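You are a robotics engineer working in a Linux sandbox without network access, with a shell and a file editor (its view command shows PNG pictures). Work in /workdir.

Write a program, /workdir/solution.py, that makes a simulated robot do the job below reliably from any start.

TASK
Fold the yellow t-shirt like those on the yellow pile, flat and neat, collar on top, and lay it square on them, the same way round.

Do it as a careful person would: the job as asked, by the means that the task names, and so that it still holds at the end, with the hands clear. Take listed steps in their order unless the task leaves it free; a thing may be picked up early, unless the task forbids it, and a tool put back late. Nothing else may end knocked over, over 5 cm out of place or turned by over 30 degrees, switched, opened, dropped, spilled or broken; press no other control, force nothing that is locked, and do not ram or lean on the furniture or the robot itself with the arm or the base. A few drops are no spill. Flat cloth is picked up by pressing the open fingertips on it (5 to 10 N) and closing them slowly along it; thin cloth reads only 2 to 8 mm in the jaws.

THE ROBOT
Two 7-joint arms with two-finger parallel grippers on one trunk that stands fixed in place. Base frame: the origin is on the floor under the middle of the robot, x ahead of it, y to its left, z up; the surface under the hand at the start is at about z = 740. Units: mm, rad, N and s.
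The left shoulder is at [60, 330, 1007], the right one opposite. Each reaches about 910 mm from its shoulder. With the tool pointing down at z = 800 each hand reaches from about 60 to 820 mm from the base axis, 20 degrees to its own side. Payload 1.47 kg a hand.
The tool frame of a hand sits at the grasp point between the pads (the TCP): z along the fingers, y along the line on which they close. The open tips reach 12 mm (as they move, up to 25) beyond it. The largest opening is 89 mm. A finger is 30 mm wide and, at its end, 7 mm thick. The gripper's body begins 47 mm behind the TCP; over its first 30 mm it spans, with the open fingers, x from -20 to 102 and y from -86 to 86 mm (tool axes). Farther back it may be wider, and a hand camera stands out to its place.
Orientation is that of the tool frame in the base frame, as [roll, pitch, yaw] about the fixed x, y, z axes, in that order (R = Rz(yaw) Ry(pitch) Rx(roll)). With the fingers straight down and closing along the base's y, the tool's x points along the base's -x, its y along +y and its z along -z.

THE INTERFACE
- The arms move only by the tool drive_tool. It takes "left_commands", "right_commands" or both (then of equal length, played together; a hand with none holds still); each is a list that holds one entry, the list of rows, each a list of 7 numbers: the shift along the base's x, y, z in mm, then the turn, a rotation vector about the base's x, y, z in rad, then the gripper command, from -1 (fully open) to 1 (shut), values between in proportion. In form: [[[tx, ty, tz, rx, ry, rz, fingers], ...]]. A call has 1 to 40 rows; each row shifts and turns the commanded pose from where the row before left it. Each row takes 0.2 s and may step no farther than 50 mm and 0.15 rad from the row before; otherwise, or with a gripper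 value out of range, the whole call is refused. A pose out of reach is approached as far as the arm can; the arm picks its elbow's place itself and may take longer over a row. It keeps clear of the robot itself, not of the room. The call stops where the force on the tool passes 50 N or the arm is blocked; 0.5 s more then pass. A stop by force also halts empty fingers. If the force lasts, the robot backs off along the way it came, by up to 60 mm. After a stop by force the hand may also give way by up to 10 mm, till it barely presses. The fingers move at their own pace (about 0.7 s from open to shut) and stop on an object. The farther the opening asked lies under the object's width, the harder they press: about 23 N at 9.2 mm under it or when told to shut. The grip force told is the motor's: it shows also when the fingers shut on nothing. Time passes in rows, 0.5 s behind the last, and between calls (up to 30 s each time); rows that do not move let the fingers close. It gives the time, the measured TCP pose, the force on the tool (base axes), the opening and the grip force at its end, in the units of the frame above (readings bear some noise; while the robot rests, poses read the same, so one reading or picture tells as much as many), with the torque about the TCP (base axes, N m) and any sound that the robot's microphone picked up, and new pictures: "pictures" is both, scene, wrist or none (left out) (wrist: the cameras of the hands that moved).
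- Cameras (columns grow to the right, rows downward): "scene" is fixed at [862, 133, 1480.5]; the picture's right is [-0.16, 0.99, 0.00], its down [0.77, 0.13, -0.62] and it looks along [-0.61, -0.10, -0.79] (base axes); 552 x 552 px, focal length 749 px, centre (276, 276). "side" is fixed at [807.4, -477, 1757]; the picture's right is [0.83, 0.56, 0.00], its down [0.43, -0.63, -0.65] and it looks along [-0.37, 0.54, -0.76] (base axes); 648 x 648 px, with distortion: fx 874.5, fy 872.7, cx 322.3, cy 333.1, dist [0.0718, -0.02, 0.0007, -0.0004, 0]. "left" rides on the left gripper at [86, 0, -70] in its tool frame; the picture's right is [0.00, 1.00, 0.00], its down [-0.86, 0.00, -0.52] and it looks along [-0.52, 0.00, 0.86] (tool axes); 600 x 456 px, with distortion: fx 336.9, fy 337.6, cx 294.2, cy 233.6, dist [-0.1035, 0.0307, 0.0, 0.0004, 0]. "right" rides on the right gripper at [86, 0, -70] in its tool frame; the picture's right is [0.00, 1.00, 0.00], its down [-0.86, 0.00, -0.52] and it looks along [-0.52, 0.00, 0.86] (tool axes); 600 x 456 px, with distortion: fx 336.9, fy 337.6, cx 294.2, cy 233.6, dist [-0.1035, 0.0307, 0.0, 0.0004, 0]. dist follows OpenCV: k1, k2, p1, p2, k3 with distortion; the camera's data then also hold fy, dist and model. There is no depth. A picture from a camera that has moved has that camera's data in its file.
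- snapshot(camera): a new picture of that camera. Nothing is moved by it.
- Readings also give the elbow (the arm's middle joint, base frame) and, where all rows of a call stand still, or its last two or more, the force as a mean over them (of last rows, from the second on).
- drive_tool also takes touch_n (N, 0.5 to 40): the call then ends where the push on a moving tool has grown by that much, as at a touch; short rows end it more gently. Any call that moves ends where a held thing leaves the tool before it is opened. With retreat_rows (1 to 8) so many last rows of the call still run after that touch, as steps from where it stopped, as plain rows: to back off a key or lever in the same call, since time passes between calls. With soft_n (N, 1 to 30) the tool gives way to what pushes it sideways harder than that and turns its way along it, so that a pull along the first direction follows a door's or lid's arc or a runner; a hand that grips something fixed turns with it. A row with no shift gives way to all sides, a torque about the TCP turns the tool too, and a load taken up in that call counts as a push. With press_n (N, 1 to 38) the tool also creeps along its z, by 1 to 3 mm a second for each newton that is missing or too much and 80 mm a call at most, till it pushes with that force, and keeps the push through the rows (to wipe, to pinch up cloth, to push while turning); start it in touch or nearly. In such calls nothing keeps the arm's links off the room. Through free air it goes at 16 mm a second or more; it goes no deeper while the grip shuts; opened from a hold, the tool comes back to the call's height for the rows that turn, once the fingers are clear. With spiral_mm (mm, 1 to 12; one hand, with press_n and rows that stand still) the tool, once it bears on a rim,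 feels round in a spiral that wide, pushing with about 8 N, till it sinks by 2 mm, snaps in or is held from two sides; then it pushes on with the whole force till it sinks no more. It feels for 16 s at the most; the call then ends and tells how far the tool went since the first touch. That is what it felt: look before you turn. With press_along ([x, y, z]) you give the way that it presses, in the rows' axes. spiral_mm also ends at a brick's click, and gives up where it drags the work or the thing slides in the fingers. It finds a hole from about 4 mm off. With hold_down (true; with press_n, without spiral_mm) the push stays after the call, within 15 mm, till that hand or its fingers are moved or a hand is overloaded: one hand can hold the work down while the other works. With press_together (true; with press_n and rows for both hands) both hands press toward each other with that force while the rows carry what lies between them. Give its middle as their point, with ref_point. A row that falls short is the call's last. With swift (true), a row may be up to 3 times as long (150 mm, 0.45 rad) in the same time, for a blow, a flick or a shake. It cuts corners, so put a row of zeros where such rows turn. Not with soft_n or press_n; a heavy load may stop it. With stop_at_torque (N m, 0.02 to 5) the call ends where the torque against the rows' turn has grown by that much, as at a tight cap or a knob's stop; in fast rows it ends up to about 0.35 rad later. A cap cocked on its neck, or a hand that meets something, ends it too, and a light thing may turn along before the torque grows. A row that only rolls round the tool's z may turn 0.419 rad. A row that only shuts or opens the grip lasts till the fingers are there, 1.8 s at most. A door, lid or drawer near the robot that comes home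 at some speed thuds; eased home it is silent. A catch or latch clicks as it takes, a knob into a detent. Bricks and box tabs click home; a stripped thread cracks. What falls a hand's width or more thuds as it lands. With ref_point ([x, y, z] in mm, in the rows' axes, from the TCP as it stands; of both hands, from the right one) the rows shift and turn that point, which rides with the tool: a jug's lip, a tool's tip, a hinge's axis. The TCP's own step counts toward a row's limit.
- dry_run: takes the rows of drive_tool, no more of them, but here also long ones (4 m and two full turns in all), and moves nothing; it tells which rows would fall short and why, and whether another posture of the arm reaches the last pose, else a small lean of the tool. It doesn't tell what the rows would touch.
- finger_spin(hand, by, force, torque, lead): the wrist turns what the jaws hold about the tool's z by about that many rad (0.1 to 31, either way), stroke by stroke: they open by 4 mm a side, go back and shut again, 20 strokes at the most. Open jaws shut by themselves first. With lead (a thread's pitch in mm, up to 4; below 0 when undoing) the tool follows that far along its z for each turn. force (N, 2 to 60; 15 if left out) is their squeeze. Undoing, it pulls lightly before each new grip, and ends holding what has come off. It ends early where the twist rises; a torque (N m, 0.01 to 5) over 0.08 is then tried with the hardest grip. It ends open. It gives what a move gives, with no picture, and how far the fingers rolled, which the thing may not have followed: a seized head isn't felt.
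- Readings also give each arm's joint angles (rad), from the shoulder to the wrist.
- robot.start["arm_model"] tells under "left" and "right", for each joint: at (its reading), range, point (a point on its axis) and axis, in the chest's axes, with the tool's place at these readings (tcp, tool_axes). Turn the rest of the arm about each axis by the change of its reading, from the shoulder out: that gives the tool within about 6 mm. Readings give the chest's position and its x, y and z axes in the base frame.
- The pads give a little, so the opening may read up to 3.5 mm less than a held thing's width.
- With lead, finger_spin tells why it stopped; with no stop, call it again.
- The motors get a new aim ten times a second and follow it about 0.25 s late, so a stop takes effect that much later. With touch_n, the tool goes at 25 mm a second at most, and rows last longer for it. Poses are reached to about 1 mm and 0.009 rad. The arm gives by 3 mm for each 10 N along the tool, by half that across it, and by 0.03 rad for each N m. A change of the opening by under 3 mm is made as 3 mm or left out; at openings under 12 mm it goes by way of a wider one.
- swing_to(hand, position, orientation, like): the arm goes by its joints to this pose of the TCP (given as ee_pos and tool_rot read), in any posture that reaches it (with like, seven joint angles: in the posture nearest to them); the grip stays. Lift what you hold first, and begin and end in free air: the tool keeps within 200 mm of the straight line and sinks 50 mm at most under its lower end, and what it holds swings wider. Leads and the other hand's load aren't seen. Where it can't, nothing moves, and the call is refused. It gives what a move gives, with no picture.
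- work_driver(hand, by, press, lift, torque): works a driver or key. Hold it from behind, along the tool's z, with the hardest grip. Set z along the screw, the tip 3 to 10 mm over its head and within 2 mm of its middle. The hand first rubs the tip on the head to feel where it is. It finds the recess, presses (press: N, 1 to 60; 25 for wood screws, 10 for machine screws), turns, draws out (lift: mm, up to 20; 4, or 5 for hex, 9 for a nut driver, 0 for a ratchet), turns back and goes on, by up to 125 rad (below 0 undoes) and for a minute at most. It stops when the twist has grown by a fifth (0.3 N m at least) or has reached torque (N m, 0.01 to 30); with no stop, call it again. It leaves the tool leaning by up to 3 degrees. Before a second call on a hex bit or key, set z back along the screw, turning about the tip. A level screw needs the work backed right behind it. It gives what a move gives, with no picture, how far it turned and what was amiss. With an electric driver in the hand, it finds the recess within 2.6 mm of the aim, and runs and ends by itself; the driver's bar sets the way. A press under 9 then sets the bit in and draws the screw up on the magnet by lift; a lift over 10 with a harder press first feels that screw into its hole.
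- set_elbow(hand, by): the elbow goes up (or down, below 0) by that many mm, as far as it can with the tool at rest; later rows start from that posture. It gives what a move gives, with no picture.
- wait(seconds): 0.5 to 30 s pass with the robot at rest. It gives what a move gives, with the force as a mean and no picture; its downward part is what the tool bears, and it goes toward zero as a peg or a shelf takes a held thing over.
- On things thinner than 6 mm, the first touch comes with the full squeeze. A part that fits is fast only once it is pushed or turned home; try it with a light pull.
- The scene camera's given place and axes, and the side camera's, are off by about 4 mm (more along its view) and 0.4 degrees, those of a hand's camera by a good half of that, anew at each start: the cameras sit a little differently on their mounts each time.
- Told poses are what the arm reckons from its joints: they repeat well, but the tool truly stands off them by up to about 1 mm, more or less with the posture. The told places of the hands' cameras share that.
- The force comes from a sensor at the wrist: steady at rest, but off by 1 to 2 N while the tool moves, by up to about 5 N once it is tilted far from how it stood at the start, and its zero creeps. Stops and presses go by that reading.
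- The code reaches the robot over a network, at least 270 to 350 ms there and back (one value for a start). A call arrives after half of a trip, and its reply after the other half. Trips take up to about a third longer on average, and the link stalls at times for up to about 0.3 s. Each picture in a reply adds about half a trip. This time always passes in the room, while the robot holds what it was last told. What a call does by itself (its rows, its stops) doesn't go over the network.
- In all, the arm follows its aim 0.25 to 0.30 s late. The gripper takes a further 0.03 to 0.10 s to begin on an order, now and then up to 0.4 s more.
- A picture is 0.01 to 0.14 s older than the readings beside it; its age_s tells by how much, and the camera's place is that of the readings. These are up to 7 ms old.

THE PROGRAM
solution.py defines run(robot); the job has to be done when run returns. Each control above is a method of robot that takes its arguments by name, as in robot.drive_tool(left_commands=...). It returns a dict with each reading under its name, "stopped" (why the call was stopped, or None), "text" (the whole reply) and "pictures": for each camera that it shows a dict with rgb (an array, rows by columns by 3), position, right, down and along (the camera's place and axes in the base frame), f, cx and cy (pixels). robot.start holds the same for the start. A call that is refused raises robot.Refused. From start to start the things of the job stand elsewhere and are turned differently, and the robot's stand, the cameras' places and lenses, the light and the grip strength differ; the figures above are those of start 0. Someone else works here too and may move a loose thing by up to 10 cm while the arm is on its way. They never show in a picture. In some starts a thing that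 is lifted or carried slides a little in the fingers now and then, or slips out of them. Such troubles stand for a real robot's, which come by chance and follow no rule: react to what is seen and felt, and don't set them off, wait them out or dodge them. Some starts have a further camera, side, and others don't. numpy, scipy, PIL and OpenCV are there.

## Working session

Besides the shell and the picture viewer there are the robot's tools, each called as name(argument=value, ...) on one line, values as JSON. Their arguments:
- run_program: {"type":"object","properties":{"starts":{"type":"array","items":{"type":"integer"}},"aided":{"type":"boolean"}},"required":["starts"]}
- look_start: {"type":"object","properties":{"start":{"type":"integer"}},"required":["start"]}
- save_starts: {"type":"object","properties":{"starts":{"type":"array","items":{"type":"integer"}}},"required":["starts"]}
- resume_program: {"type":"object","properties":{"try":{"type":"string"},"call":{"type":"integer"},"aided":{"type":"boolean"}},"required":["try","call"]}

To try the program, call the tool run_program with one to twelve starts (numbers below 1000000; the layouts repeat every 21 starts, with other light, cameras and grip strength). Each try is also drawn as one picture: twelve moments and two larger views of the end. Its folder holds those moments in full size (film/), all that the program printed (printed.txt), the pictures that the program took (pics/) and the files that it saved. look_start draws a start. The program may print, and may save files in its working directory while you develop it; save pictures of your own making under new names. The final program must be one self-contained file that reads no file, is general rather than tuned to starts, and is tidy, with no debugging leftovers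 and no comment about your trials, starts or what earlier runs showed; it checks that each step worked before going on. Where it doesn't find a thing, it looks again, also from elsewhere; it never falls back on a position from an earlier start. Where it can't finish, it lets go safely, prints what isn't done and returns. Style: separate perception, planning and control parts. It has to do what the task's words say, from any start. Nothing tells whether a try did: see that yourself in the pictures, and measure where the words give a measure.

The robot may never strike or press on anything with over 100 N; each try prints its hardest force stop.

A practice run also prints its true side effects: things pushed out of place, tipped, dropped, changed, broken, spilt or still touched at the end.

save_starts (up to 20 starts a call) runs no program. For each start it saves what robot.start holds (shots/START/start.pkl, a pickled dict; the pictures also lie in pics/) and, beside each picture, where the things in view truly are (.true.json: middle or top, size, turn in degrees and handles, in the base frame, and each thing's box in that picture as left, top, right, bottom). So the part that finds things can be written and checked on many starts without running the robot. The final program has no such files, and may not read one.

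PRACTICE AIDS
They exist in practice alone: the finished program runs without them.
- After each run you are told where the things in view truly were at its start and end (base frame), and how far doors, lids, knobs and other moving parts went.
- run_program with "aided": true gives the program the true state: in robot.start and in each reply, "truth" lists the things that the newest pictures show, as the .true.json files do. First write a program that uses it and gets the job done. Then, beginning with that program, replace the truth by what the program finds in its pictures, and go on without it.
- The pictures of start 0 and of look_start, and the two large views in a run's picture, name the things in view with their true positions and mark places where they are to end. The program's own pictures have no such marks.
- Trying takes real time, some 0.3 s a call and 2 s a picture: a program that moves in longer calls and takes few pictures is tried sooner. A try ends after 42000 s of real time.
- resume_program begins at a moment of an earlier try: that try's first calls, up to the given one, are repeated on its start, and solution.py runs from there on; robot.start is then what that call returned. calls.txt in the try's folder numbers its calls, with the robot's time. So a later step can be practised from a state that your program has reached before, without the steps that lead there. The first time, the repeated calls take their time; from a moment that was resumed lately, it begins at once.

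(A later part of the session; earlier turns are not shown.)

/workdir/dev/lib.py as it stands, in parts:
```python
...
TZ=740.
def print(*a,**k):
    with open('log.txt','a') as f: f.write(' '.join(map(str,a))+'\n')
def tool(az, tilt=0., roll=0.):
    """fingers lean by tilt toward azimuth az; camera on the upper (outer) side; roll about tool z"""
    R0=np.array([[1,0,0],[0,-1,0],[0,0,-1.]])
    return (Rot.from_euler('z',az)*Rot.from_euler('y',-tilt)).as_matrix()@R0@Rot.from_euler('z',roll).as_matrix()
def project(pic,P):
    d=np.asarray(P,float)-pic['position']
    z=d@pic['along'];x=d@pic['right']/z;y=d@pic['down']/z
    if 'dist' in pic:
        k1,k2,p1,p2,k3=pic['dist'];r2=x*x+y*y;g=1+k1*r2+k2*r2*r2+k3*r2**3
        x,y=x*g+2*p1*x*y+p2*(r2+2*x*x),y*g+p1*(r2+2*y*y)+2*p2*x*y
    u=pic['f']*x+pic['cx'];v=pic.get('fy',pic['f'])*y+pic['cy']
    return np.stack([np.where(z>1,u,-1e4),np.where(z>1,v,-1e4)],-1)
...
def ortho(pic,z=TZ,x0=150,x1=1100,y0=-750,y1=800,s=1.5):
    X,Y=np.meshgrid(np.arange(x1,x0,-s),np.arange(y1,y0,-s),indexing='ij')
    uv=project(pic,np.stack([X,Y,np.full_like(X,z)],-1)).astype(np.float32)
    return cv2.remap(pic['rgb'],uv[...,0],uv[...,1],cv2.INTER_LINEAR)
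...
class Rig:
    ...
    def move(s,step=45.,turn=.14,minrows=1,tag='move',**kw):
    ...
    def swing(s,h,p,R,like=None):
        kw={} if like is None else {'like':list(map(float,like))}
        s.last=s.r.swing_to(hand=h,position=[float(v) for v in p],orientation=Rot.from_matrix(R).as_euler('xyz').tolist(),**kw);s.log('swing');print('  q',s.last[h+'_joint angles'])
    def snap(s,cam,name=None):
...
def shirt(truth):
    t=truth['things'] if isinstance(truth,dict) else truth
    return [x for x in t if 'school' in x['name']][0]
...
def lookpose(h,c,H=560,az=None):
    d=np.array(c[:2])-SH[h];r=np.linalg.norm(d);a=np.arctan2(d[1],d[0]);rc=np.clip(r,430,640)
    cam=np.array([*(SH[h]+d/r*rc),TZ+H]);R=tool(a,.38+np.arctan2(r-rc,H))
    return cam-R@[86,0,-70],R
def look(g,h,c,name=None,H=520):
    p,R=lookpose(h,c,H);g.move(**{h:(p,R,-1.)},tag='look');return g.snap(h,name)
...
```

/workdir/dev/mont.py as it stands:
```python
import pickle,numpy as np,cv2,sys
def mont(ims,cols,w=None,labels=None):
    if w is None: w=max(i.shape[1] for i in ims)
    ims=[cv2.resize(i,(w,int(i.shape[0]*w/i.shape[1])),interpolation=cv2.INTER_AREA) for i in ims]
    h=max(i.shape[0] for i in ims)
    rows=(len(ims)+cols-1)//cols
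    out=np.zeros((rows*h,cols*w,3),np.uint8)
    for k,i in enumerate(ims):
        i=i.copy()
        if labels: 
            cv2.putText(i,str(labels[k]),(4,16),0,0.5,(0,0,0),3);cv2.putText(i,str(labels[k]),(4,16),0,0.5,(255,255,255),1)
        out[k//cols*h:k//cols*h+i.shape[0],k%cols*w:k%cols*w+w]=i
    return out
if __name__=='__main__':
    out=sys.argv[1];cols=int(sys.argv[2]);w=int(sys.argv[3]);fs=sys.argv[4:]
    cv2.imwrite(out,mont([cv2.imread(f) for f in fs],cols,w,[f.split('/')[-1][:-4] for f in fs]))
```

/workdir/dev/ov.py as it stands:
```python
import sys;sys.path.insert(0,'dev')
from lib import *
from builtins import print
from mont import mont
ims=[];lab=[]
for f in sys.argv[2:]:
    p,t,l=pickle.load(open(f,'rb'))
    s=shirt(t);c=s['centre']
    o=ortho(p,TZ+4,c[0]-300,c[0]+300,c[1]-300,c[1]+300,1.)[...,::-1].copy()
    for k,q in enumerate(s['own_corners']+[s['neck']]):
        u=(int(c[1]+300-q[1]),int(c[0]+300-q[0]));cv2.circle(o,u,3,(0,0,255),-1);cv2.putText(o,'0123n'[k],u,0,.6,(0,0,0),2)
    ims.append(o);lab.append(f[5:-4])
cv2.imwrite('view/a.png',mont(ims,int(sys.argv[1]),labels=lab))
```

```bash
cd /workdir; d=$(ls -d runs/* | tail -1); cut -c1-100 $d/log.txt | grep -v truth; python3 dev/ov.py 3 $d/p*_left.pkl
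```

```text
[down] t=58.8 real=7 stop=None l:[660.9 278.3 768.6] F[-1.0, 0.3, 4.5] w34.6 r:[ 350.2 -349.5 1050.5
[close] t=60.4 real=19 stop=None l:[661.9 276.6 768.5] F[-0.8, -1.1, 6.8] w2.9 r:[ 350.1 -349.5 1050
[arc] t=63.5 real=45 stop=None l:[656.8 129.5 773.9] F[-0.2, 0.0, 0.6] w2.9 r:[ 350.3 -349.4 1050.4]
[open] t=65.7 real=58 stop=None l:[660.5 107.8 868.1] F[-0.2, -0.3, 0.1] w29.5 r:[ 350.2 -349.5 1050
[look] t=68.2 real=60 stop=None l:[ 482.9  132.4 1162.7] F[0.6, 0.2, -0.4] w88.9 r:[ 350.4 -349.4 10
[down] t=72.2 real=67 stop=None l:[357.4 249.7 767.8] F[-1.3, 0.3, 4.3] w33.5 r:[ 350.2 -349.5 1050.
[close] t=73.8 real=80 stop=None l:[358.6 249.  768.1] F[-0.5, -1.4, 7.4] w3.2 r:[ 350.2 -349.6 1050
[arc] t=75.7 real=97 stop=None l:[354.6 157.5 776.4] F[-0.6, -0.2, -0.5] w3.2 r:[ 350.1 -349.5 1050.
[open] t=77.8 real=107 stop=None l:[357.1 136.6 867.6] F[-0.3, 0.1, -0.3] w29.9 r:[ 350.2 -349.4 105
[look] t=80.2 real=109 stop=None l:[ 484.3  132.8 1162.8] F[-0.2, -0.3, -0.1] w88.6 r:[ 350.3 -349.5
[down] t=84.3 real=116 stop=None l:[524.8 -43.3 768. ] F[-0.5, -0.3, 3.5] w34.6 r:[ 350.2 -349.5 105
[close] t=85.9 real=129 stop=None l:[526.  -41.8 767.9] F[-0.7, 0.6, 5.3] w2.5 r:[ 350.2 -349.4 1050
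[arc] t=87.8 real=148 stop=None l:[524.   76.2 776.1] F[-0.5, -0.7, 0.5] w2.2 r:[ 350.2 -349.4 1050.
[open] t=89.9 real=164 stop=None l:[525.2  97.  867.8] F[0.0, 0.1, -0.4] w29.9 r:[ 350.3 -349.4 1050
[look] t=92.1 real=168 stop=None l:[ 482.9  132.4 1163.3] F[-0.3, 0.2, -0.5] w88.9 r:[ 350.4 -349.4 
```

View /workdir/view/a.png

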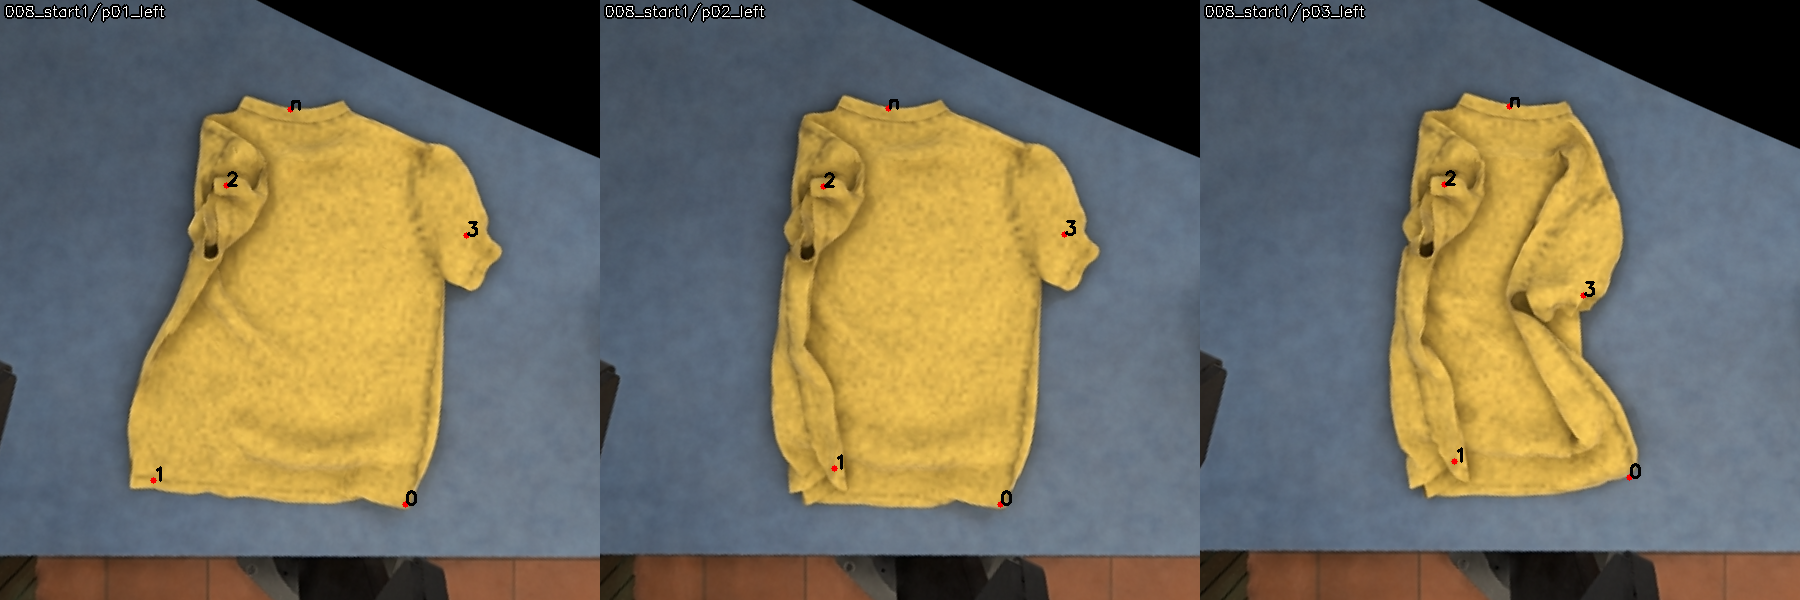

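```bash
cd /workdir; python3 - <<'E'
import sys;sys.path.insert(0,'dev')
from lib import *
from mont import mont
ims=[]
for f in ['runs/007_start1/p04_left.pkl','runs/008_start1/p03_left.pkl']:
    p,t,l=pickle.load(open(f,'rb'))
    o=ortho(p,TZ+4,310,760,-120,340,.5)[...,::-1]
    g=cv2.cvtColor(o,cv2.COLOR_BGR2LAB);g[...,0]=cv2.createCLAHE(3,(4,4)).apply(g[...,0]);ims.append(cv2.cvtColor(g,cv2.COLOR_LAB2BGR))
cv2.imwrite('view/a.png',mont(ims,2))
E
```

```text
(no output)
```

View /workdir/view/a.png

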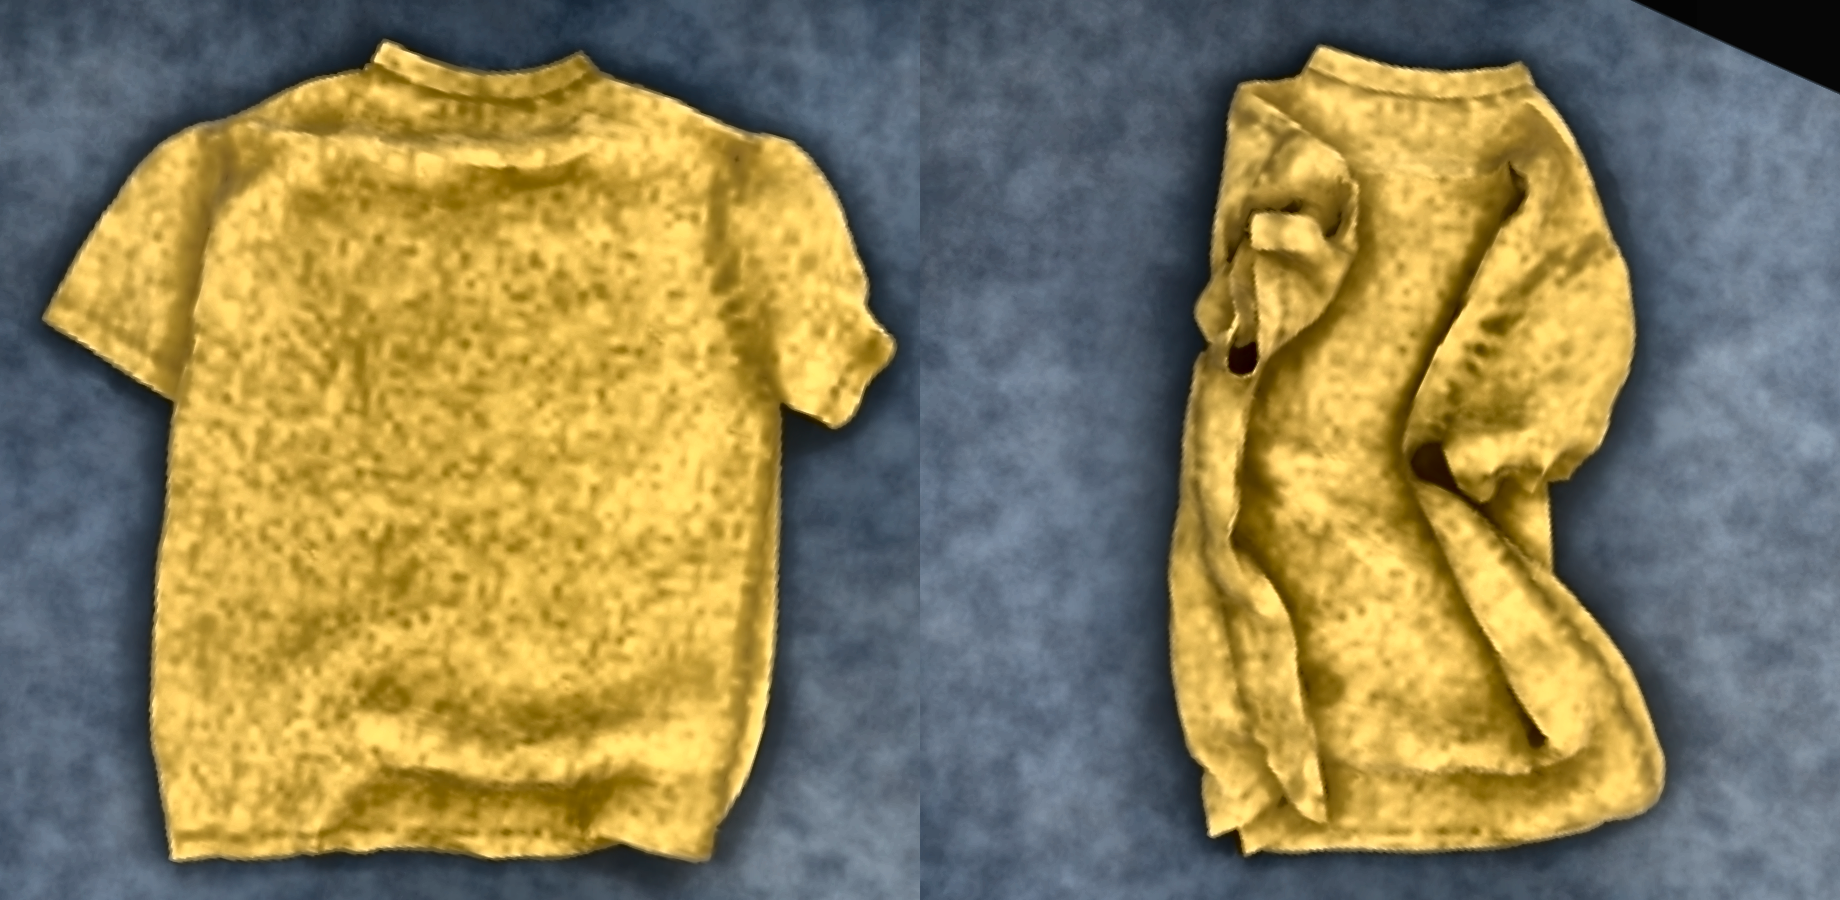

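```bash
cd /workdir; python3 dev/mont.py view/a.png 4 470 shots/17/pics/000_{left,side}.png shots/18/pics/000_{left,side}.png shots/19/pics/000_{left,right}.png shots/2/pics/000_{left,right}.png; python3 - <<'E'
import pickle,numpy as np
for i in range(20):
    s=pickle.load(open(f'shots/{i}/start.pkl','rb'))
    print(i,s['left_ee_pos'],s['left_joint angles'],s['right_ee_pos'],s['right_joint angles'],s['pictures']['left']['f'],s['pictures']['left']['rgb'].shape[:2])
E
```

```text
0 [400.7, 231.3, 1079.5] [0.63, -0.438, -0.272, 2.124, -0.115, 1.443, -2.744] [442.7, -135.5, 997.8] [0.923, -0.169, -0.426, 2.117, -0.075, 1.178, -2.609] 336.9 (456, 600)
1 [378.9, 100.9, 1089.9] [0.883, -0.297, -0.218, 1.984, -0.065, 1.445, -2.457] [357.7, -160.3, 1088.5] [1.112, -0.518, -0.44, 2.122, -0.215, 1.497, -2.4] 336.9 (456, 600)
2 [546.6, 342.1, 1029.0] [1.801, -0.724, -1.395, 1.784, -0.712, 1.524, -2.639] [441.6, -137.8, 1001.0] [1.133, -0.201, -0.62, 2.115, -0.124, 1.192, -2.573] 336.9 (456, 600)
3 [420.5, 193.0, 1036.6] [0.677, -0.33, -0.271, 2.161, -0.089, 1.3, -2.698] [426.5, -180.1, 1046.8] [1.457, -0.483, -0.866, 2.087, -0.368, 1.395, -2.421] 336.9 (456, 600)
4 [407.5, 494.1, 1028.4] [-1.091, -0.38, 0.553, 2.182, 0.204, 1.297, 2.515] [462.0, 25.2, 1088.0] [0.604, 0.215, 0.141, 1.431, -0.03, 1.497, -2.398] 336.9 (456, 600)
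5 [420.2, 194.3, 1034.5] [0.675, -0.332, -0.271, 2.169, -0.091, 1.293, -2.698] [438.5, -148.1, 1030.7] [1.454, -0.33, -0.878, 2.059, -0.262, 1.307, -2.47] 336.9 (456, 600)
6 [345.9, 407.3, 1105.0] [-1.068, -0.737, 0.503, 2.169, 0.33, 1.641, 2.484] [458.8, 59.0, 1032.5] [0.709, 0.279, 0.077, 1.499, -0.021, 1.368, -2.356] 336.9 (456, 600)
7 [355.4, 164.3, 1091.0] [1.089, -0.529, -0.424, 2.126, -0.211, 1.506, -2.41] [451.0, -101.3, 1050.4] [0.529, -0.091, 0.0, 1.902, 0.0, 1.33, -2.615] 336.9 (456, 600)
8 [478.5, 430.5, 999.9] [-1.475, -0.372, 1.098, 2.096, 0.347, 1.241, 2.62] [382.5, -81.8, 1058.7] [0.794, -0.248, -0.122, 2.035, -0.03, 1.353, -2.461] 336.9 (456, 600)
9 [424.4, 509.5, 1105.5] [-1.45, -0.374, 0.798, 1.885, 0.264, 1.524, 2.442] [462.2, 21.7, 1012.2] [0.572, 0.195, 0.162, 1.672, -0.033, 1.274, -2.4] 336.9 (456, 600)
10 [347.5, 483.1, 1100.0] [-0.745, -0.52, 0.185, 2.133, 0.091, 1.52, 2.553] [462.6, 20.7, 1087.3] [0.585, 0.204, 0.154, 1.445, -0.031, 1.494, -2.403] 336.9 (456, 600)
11 [415.8, 487.4, 1094.0] [-0.531, -0.3, 0.096, 1.983, 0.028, 1.457, 2.698] [462.5, -21.7, 1058.9] [0.492, 0.096, 0.171, 1.665, -0.016, 1.382, -2.475] 336.9 (456, 600)
12 [403.7, 449.0, 1104.9] [-1.264, -0.532, 0.679, 2.007, 0.323, 1.564, 2.48] [388.1, 45.8, 1093.3] [0.759, 0.08, 0.099, 1.585, -0.007, 1.48, -2.281] 336.9 (456, 600)
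13 [420.4, 192.7, 1062.4] [0.672, -0.332, -0.26, 2.091, -0.086, 1.37, -2.7] [432.3, -164.7, 1027.7] [1.445, -0.403, -0.874, 2.107, -0.316, 1.314, -2.449] 336.9 (456, 600)
14 [431.7, 481.5, 1047.5] [-0.927, -0.3, 0.468, 2.082, 0.138, 1.332, 2.63] [389.4, 42.7, 1048.7] [0.764, 0.061, 0.086, 1.733, -0.005, 1.346, -2.29] 336.9 (456, 600)
15 [384.5, 516.0, 1073.5] [-1.098, -0.407, 0.464, 2.087, 0.18, 1.424, 2.449] [460.8, 40.8, 1013.0] [0.648, 0.237, 0.113, 1.613, -0.028, 1.293, -2.375] 336.9 (456, 600)
16 [389.5, 249.8, 1104.7] [1.044, -0.579, -0.565, 2.072, -0.297, 1.576, -2.587] [378.5, -99.8, 1092.3] [0.833, -0.291, -0.171, 1.976, -0.051, 1.452, -2.47] 336.9 (456, 600)
17 [527.9, 10.2, 1040.7] [0.244, 0.339, 0.447, 1.428, -0.145, 1.408, -2.45] [448.7, -451.5, 1001.2] [-1.182, -0.337, 0.784, 2.176, 0.251, 1.216, 2.627] 336.9 (456, 600)
18 [458.8, 59.3, 1006.7] [0.482, 0.017, 0.115, 1.906, -0.002, 1.218, -2.545] [476.1, -459.8, 1064.9] [-1.08, -0.197, 0.703, 1.918, 0.129, 1.377, 2.73] 336.9 (456, 600)
19 [396.4, 472.8, 1087.8] [-1.063, -0.454, 0.513, 2.066, 0.218, 1.477, 2.525] [463.2, 9.7, 1065.2] [0.541, 0.171, 0.178, 1.553, -0.031, 1.419, -2.419] 336.9 (456, 600)
```

View /workdir/view/a.png

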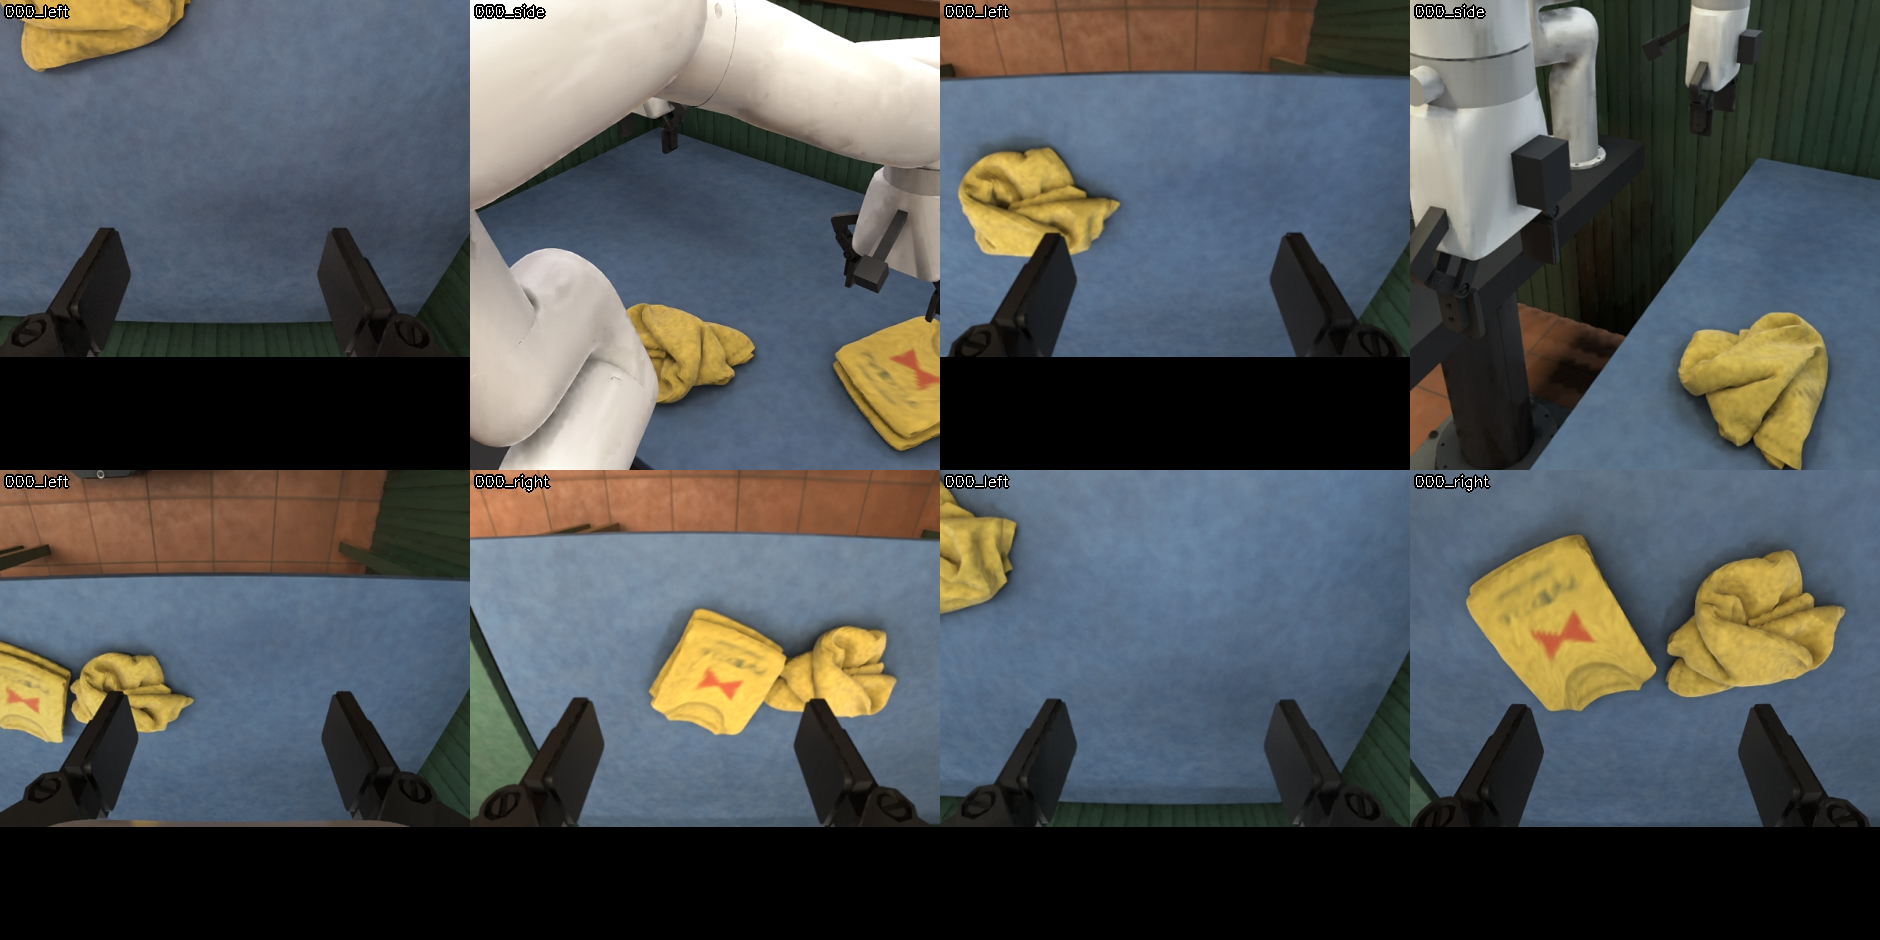

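```bash
cd /workdir; mkdir -p src; cat > dev/e6.py <<'E'
def run(robot):
    g=Rig(robot)
    t={h:lookpose(h,[540,s*290],560) for h,s in(('left',1),('right',-1))}
    for h in ('left','right'):
        p,R=t[h]
        g.swing(h,p,R,like=[0,-.3,0,1.3,0,1.2,0])
    r=robot.snapshot(camera='left');print(r.keys(),r['text'])
    g.snap('left');g.snap('right')
    th=robot.start['truth']
    pile=[x for x in th if x['centre'][2]>765 and 'folded' in x['name']][0]['centre']
    g.move(left=([330,330,1100],tool(0,.15)))
    look(g,'right',pile,'pile',H=430)
    g.move(right=([330,-330,1100],tool(0,.15)))
    look(g,'left',shirt(th)['centre'],'heap')
E
cat dev/lib.py dev/e6.py > solution.py
```

```text
(no output)
```

run_program(starts=[0,2,3,4,6,10,12,13,15,17,18,19], aided=true)

```text
start 0: the program ran to its end; ended at 19 s after 11 calls; force stops 0; side effects: none; picture: runs/009_start0/film.png
truly, at the start (base frame, mm): yellow school t-shirt middle [549.0, 94.0, 766.0], its own corners (two of the hem, then the upper outer ends) [[565.0, 84.0, 741.0], [543.0, 147.0, 741.0], [528.0, 186.0, 745.0], [600.0, 9.0, 741.0]], the middle of its top edge [570.0, 207.0, 741.0], 24% lying open; folded yellow t-shirt middle [739.0, -244.0, 771.0], turned -61.0 degrees; folded yellow t-shirt middle [741.0, -256.0, 750.0], turned -64.0 degrees
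truly, at the end (base frame, mm): yellow school t-shirt middle [549.0, 94.0, 766.0], its own corners (two of the hem, then the upper outer ends) [[565.0, 84.0, 741.0], [543.0, 147.0, 741.0], [528.0, 186.0, 745.0], [600.0, 9.0, 741.0]], the middle of its top edge [570.0, 207.0, 741.0], 24% lying open

start 2: the program ran to its end; ended at 18 s after 11 calls; force stops 0; side effects: none; picture: runs/009_start2/film.png
truly, at the start (base frame, mm): yellow school t-shirt middle [519.0, 5.0, 766.0], its own corners (two of the hem, then the upper outer ends) [[536.0, -3.0, 741.0], [504.0, 56.0, 741.0], [483.0, 93.0, 745.0], [582.0, -71.0, 741.0]], the middle of its top edge [522.0, 120.0, 741.0], 24% lying open; folded yellow t-shirt middle [520.0, -234.0, 771.0], turned -65.0 degrees; folded yellow t-shirt middle [522.0, -244.0, 750.0], turned -68.0 degrees
truly, at the end (base frame, mm): yellow school t-shirt middle [519.0, 5.0, 766.0], its own corners (two of the hem, then the upper outer ends) [[536.0, -3.0, 741.0], [504.0, 56.0, 741.0], [483.0, 93.0, 745.0], [582.0, -71.0, 741.0]], the middle of its top edge [522.0, 120.0, 741.0], 24% lying open; folded yellow t-shirt middle [520.0, -234.0, 771.0], turned -65.0 degrees; folded yellow t-shirt middle [522.0, -244.0, 750.0], turned -68.0 degrees

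start 3: the program ran to its end; ended at 20 s after 11 calls; force stops 0; side effects: none; picture: runs/009_start3/film.png
truly, at the start (base frame, mm): yellow school t-shirt middle [612.0, 36.0, 766.0], its own corners (two of the hem, then the upper outer ends) [[626.0, 23.0, 741.0], [617.0, 89.0, 741.0], [611.0, 131.0, 745.0], [644.0, -57.0, 741.0]], the middle of its top edge [657.0, 142.0, 741.0], 24% lying open; folded yellow t-shirt middle [668.0, -254.0, 771.0], turned -64.0 degrees; folded yellow t-shirt middle [670.0, -265.0, 750.0], turned -67.0 degrees
truly, at the end (base frame, mm): yellow school t-shirt middle [612.0, 36.0, 766.0], its own corners (two of the hem, then the upper outer ends) [[626.0, 23.0, 741.0], [617.0, 89.0, 741.0], [611.0, 131.0, 745.0], [644.0, -57.0, 741.0]], the middle of its top edge [657.0, 142.0, 741.0], 24% lying open

start 4: the program ran to its end; ended at 21 s after 11 calls; force stops 0; side effects: none; picture: runs/009_start4/film.png
truly, at the start (base frame, mm): yellow school t-shirt middle [685.0, 267.0, 766.0], its own corners (two of the hem, then the upper outer ends) [[699.0, 254.0, 741.0], [691.0, 320.0, 741.0], [685.0, 362.0, 745.0], [716.0, 173.0, 741.0]], the middle of its top edge [731.0, 373.0, 741.0], 24% lying open; folded yellow t-shirt middle [666.0, -83.0, 771.0], turned -121.0 degrees; folded yellow t-shirt middle [658.0, -85.0, 750.0], turned -124.0 degrees
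truly, at the end (base frame, mm): yellow school t-shirt middle [685.0, 267.0, 766.0], its own corners (two of the hem, then the upper outer ends) [[699.0, 254.0, 741.0], [691.0, 320.0, 741.0], [685.0, 362.0, 745.0], [716.0, 173.0, 741.0]], the middle of its top edge [731.0, 373.0, 741.0], 24% lying open

start 6: the program ran to its end; ended at 19 s after 11 calls; force stops 0; side effects: none; picture: runs/009_start6/film.png
truly, at the start (base frame, mm): yellow school t-shirt middle [506.0, 222.0, 766.0], its own corners (two of the hem, then the upper outer ends) [[525.0, 222.0, 741.0], [472.0, 263.0, 741.0], [438.0, 288.0, 745.0], [595.0, 179.0, 741.0]], the middle of its top edge [462.0, 328.0, 741.0], 24% lying open; folded yellow t-shirt middle [587.0, -122.0, 771.0], turned -121.0 degrees; folded yellow t-shirt middle [579.0, -124.0, 750.0], turned -124.0 degrees
truly, at the end (base frame, mm): yellow school t-shirt middle [506.0, 222.0, 766.0], its own corners (two of the hem, then the upper outer ends) [[525.0, 222.0, 741.0], [472.0, 263.0, 741.0], [438.0, 288.0, 745.0], [595.0, 179.0, 741.0]], the middle of its top edge [462.0, 328.0, 741.0], 24% lying open

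start 10: the program ran to its end; ended at 19 s after 11 calls; force stops 0; side effects: none; picture: runs/009_start10/film.png
truly, at the start (base frame, mm): yellow school t-shirt middle [499.0, 291.0, 766.0], its own corners (two of the hem, then the upper outer ends) [[514.0, 279.0, 741.0], [497.0, 344.0, 741.0], [485.0, 385.0, 745.0], [543.0, 202.0, 741.0]], the middle of its top edge [529.0, 401.0, 741.0], 24% lying open; folded yellow t-shirt middle [518.0, -25.0, 771.0], turned -88.0 degrees; folded yellow t-shirt middle [518.0, -33.0, 750.0], turned -91.0 degrees
truly, at the end (base frame, mm): yellow school t-shirt middle [499.0, 291.0, 766.0], its own corners (two of the hem, then the upper outer ends) [[514.0, 279.0, 741.0], [497.0, 344.0, 741.0], [485.0, 385.0, 745.0], [543.0, 202.0, 741.0]], the middle of its top edge [529.0, 401.0, 741.0], 24% lying open

start 12: the program ran to its end; ended at 20 s after 11 calls; force stops 0; side effects: none; picture: runs/009_start12/film.png
truly, at the start (base frame, mm): yellow school t-shirt middle [516.0, 330.0, 766.0], its own corners (two of the hem, then the upper outer ends) [[534.0, 325.0, 741.0], [495.0, 379.0, 741.0], [469.0, 412.0, 745.0], [589.0, 263.0, 741.0]], the middle of its top edge [504.0, 444.0, 741.0], 24% lying open; folded yellow t-shirt middle [594.0, 60.0, 771.0], turned -78.0 degrees; folded yellow t-shirt middle [596.0, 58.0, 750.0], turned -81.0 degrees
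truly, at the end (base frame, mm): yellow school t-shirt middle [516.0, 330.0, 766.0], its own corners (two of the hem, then the upper outer ends) [[534.0, 325.0, 741.0], [495.0, 379.0, 741.0], [469.0, 412.0, 745.0], [589.0, 263.0, 741.0]], the middle of its top edge [504.0, 444.0, 741.0], 24% lying open

start 13: the program ran to its end; ended at 18 s after 11 calls; force stops 0; side effects: none; picture: runs/009_start13/film.png
truly, at the start (base frame, mm): yellow school t-shirt middle [393.0, 39.0, 766.0], its own corners (two of the hem, then the upper outer ends) [[410.0, 33.0, 741.0], [375.0, 90.0, 741.0], [353.0, 125.0, 745.0], [460.0, -33.0, 741.0]], the middle of its top edge [390.0, 154.0, 741.0], 24% lying open; folded yellow t-shirt middle [519.0, -392.0, 771.0], turned -64.0 degrees; folded yellow t-shirt middle [521.0, -403.0, 750.0], turned -66.0 degrees
truly, at the end (base frame, mm): yellow school t-shirt middle [393.0, 39.0, 766.0], its own corners (two of the hem, then the upper outer ends) [[410.0, 33.0, 741.0], [375.0, 90.0, 741.0], [353.0, 125.0, 745.0], [460.0, -33.0, 741.0]], the middle of its top edge [390.0, 154.0, 741.0], 24% lying open; folded yellow t-shirt middle [519.0, -392.0, 771.0], turned -64.0 degrees; folded yellow t-shirt middle [521.0, -403.0, 750.0], turned -66.0 degrees

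start 15: the program ran to its end; ended at 18 s after 11 calls; force stops 0; side effects: none; picture: runs/009_start15/film.png
truly, at the start (base frame, mm): yellow school t-shirt middle [413.0, 165.0, 766.0], its own corners (two of the hem, then the upper outer ends) [[429.0, 154.0, 741.0], [412.0, 219.0, 741.0], [401.0, 260.0, 745.0], [456.0, 76.0, 741.0]], the middle of its top edge [445.0, 276.0, 741.0], 24% lying open; folded yellow t-shirt middle [578.0, -73.0, 771.0], turned -56.0 degrees; folded yellow t-shirt middle [580.0, -84.0, 750.0], turned -58.0 degrees
truly, at the end (base frame, mm): yellow school t-shirt middle [413.0, 165.0, 766.0], its own corners (two of the hem, then the upper outer ends) [[429.0, 154.0, 741.0], [412.0, 219.0, 741.0], [401.0, 260.0, 745.0], [456.0, 76.0, 741.0]], the middle of its top edge [445.0, 276.0, 741.0], 24% lying open

start 17: the program ran to its end; ended at 20 s after 11 calls; force stops 0; side effects: none; picture: runs/009_start17/film.png
truly, at the start (base frame, mm): yellow school t-shirt middle [389.0, -152.0, 766.0], its own corners (two of the hem, then the upper outer ends) [[406.0, -160.0, 741.0], [374.0, -101.0, 741.0], [354.0, -64.0, 745.0], [452.0, -228.0, 741.0]], the middle of its top edge [393.0, -38.0, 741.0], 24% lying open; folded yellow t-shirt middle [585.0, -488.0, 771.0], turned -118.0 degrees; folded yellow t-shirt middle [578.0, -490.0, 750.0], turned -121.0 degrees
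truly, at the end (base frame, mm): yellow school t-shirt middle [389.0, -152.0, 766.0], its own corners (two of the hem, then the upper outer ends) [[406.0, -160.0, 741.0], [374.0, -101.0, 741.0], [354.0, -64.0, 745.0], [452.0, -228.0, 741.0]], the middle of its top edge [393.0, -38.0, 741.0], 24% lying open; folded yellow t-shirt middle [585.0, -488.0, 771.0], turned -118.0 degrees

start 18: the program ran to its end; ended at 23 s after 11 calls; force stops 0; side effects: none; picture: runs/009_start18/film.png
truly, at the start (base frame, mm): yellow school t-shirt middle [619.0, -165.0, 766.0], its own corners (two of the hem, then the upper outer ends) [[635.0, -176.0, 741.0], [614.0, -112.0, 741.0], [600.0, -72.0, 745.0], [668.0, -251.0, 741.0]], the middle of its top edge [642.0, -53.0, 741.0], 24% lying open; folded yellow t-shirt middle [660.0, -584.0, 771.0], turned -120.0 degrees; folded yellow t-shirt middle [653.0, -586.0, 750.0], turned -122.0 degrees
truly, at the end (base frame, mm): yellow school t-shirt middle [619.0, -165.0, 766.0], its own corners (two of the hem, then the upper outer ends) [[635.0, -176.0, 741.0], [614.0, -112.0, 741.0], [600.0, -72.0, 745.0], [668.0, -251.0, 741.0]], the middle of its top edge [642.0, -53.0, 741.0], 24% lying open

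start 19: the program ran to its end; ended at 19 s after 11 calls; force stops 0; side effects: none; picture: runs/009_start19/film.png
truly, at the start (base frame, mm): yellow school t-shirt middle [660.0, 253.0, 766.0], its own corners (two of the hem, then the upper outer ends) [[674.0, 240.0, 741.0], [666.0, 307.0, 741.0], [660.0, 348.0, 745.0], [692.0, 160.0, 741.0]], the middle of its top edge [705.0, 359.0, 741.0], 24% lying open; folded yellow t-shirt middle [668.0, 37.0, 771.0], turned -114.0 degrees; folded yellow t-shirt middle [662.0, 35.0, 750.0], turned -116.0 degrees
truly, at the end (base frame, mm): yellow school t-shirt middle [660.0, 253.0, 766.0], its own corners (two of the hem, then the upper outer ends) [[674.0, 240.0, 741.0], [666.0, 307.0, 741.0], [660.0, 348.0, 745.0], [692.0, 160.0, 741.0]], the middle of its top edge [705.0, 359.0, 741.0], 24% lying open
```

```bash
cd /workdir; grep -m1 -A3 dict_keys runs/009_start0/log.txt | cut -c1-600; grep ' q ' runs/009_start17/log.txt; python3 - <<'E'
import sys,glob;sys.path.insert(0,'dev')
from lib import *
from builtins import print
from mont import mont
acc=[];raw=[]
for d in sorted(glob.glob('runs/009_*')):
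    p,t,l=pickle.load(open(d+'/p03_pile.pkl','rb'))
    q=[x for x in t if 'folded' in x['name'] and x['centre'][2]>765][0]
    a=np.radians(q['yaw']);U,V=np.meshgrid(np.arange(-150,150.),np.arange(150,-150,-1.))
    P=np.stack([q['centre'][0]+U*np.cos(a)-V*np.sin(a),q['centre'][1]+U*np.sin(a)+V*np.cos(a),U*0+780],-1)
    uv=project(p,P).astype(np.float32);o=cv2.remap(p['rgb'],uv[...,0],uv[...,1],cv2.INTER_LINEAR);acc.append(o[...,::-1].copy())
    f=o.astype(float);r,g,b=f[...,0],f[...,1],f[...,2];w=(r-b)/(r+b+1);red=(g/r<.62)&(w>.15);ys,xs=np.nonzero(red)
    C=np.cov(np.stack([xs,-ys]));ang=np.degrees(.5*np.arctan2(2*C[0,1],C[0,0]-C[1,1]))
    print(d[8:],'bow',xs.mean()-150,150-ys.mean(),red.sum(),round(ang,1),'yellow',np.round([np.median(w[60:90,100:200]),np.median((g/r)[60:90,100:200]),np.median((g/r)[red]),np.median(w[:20])],2))
    cv2.rectangle(acc[-1],(150-94,150-114),(150+94,150+114),(0,0,0),1)
    raw.append(pickle.load(open(d+'/p01_left.pkl','rb'))[0]['rgb'][...,::-1]);raw.append(pickle.load(open(d+'/p02_right.pkl','rb'))[0]['rgb'][...,::-1])
cv2.imwrite('view/a.png',np.vstack([mont(acc,6),mont(raw[:8],4,450)]))
E
```

```text
dict_keys(['stopped', 'text', 'taken', 'truth', 'pictures']) taken
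  truth {'top_z': 813.0, 'own_corners': [[565.0, 84.0, 741.0], [543.0, 147.0, 741.0], [528.0, 186.0, 745.0], [600.0, 9.0, 741.0]], 'lies_open': 0.24, 'neck': [570.0, 207.0, 741.0]}
  truth {'top_z': 813.0, 'own_corners': [[565.0, 84.0, 741.0], [543.0, 147.0, 741.0], [528.0, 186.0, 745.0], [600.0, 9.0, 741.0]], 'lies_open': 0.24, 'neck': [570.0, 207.0, 741.0]}
[move] t=10.7 real=7 stop=None l:[ 330.   330.  1100.3] F[0.1, -0.3, 0.6] w88.7 r:[ 486.4 -294.2 1202.7] F[0.4, 0.3, 0.6] w88.7
  q [-0.539, -0.469, 0.433, 1.887, 0.272, 1.312, -0.215]
  q [-0.548, -0.471, 0.438, 1.887, 0.278, 1.312, -0.216]
_start0 bow -6.9708392603129425 -13.332147937411094 1406 0.4 yellow [ 0.45  0.86  0.51 -0.22]
_start10 bow -6.789985052316894 -11.899850523168908 1338 0.1 yellow [ 0.43  0.86  0.51 -0.21]
_start12 bow -7.040522875817004 -10.824836601307197 1530 0.0 yellow [ 0.47  0.83  0.49 -0.19]
_start13 bow -5.4363905325443795 -10.271449704142015 1352 0.6 yellow [ 0.45  0.86  0.5  -0.2 ]
_start15 bow -6.944268524382522 -10.868271057631404 1579 1.0 yellow [ 0.48  0.81  0.48 -0.18]
_start17 bow -4.128597672994488 -9.197795468462942 1633 -0.3 yellow [ 0.49  0.8   0.48 -0.16]
_start18 bow -5.7918819188192 -10.788929889298885 1355 1.2 yellow [ 0.43  0.86  0.51 -0.2 ]
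_start19 bow -5.943506493506504 -11.070129870129875 1540 0.1 yellow [ 0.49  0.81  0.49 -0.15]
_start2 bow -4.6068493150685015 -16.480136986301375 1460 0.3 yellow [ 0.45  0.85  0.5  -0.2 ]
_start3 bow -2.464660601819446 -9.858642407277813 1429 0.9 yellow [ 0.41  0.87  0.51 -0.25]
_start4 bow -7.5754475703324715 -13.046035805626587 1564 0.5 yellow [ 0.47  0.82  0.48 -0.18]
_start6 bow -4.256089074460675 -10.702853166318732 1437 0.8 yellow [ 0.46  0.84  0.5  -0.18]<stdin>:12: RuntimeWarning: invalid value encountered in divide
<stdin>:14: RuntimeWarning: invalid value encountered in divide
```

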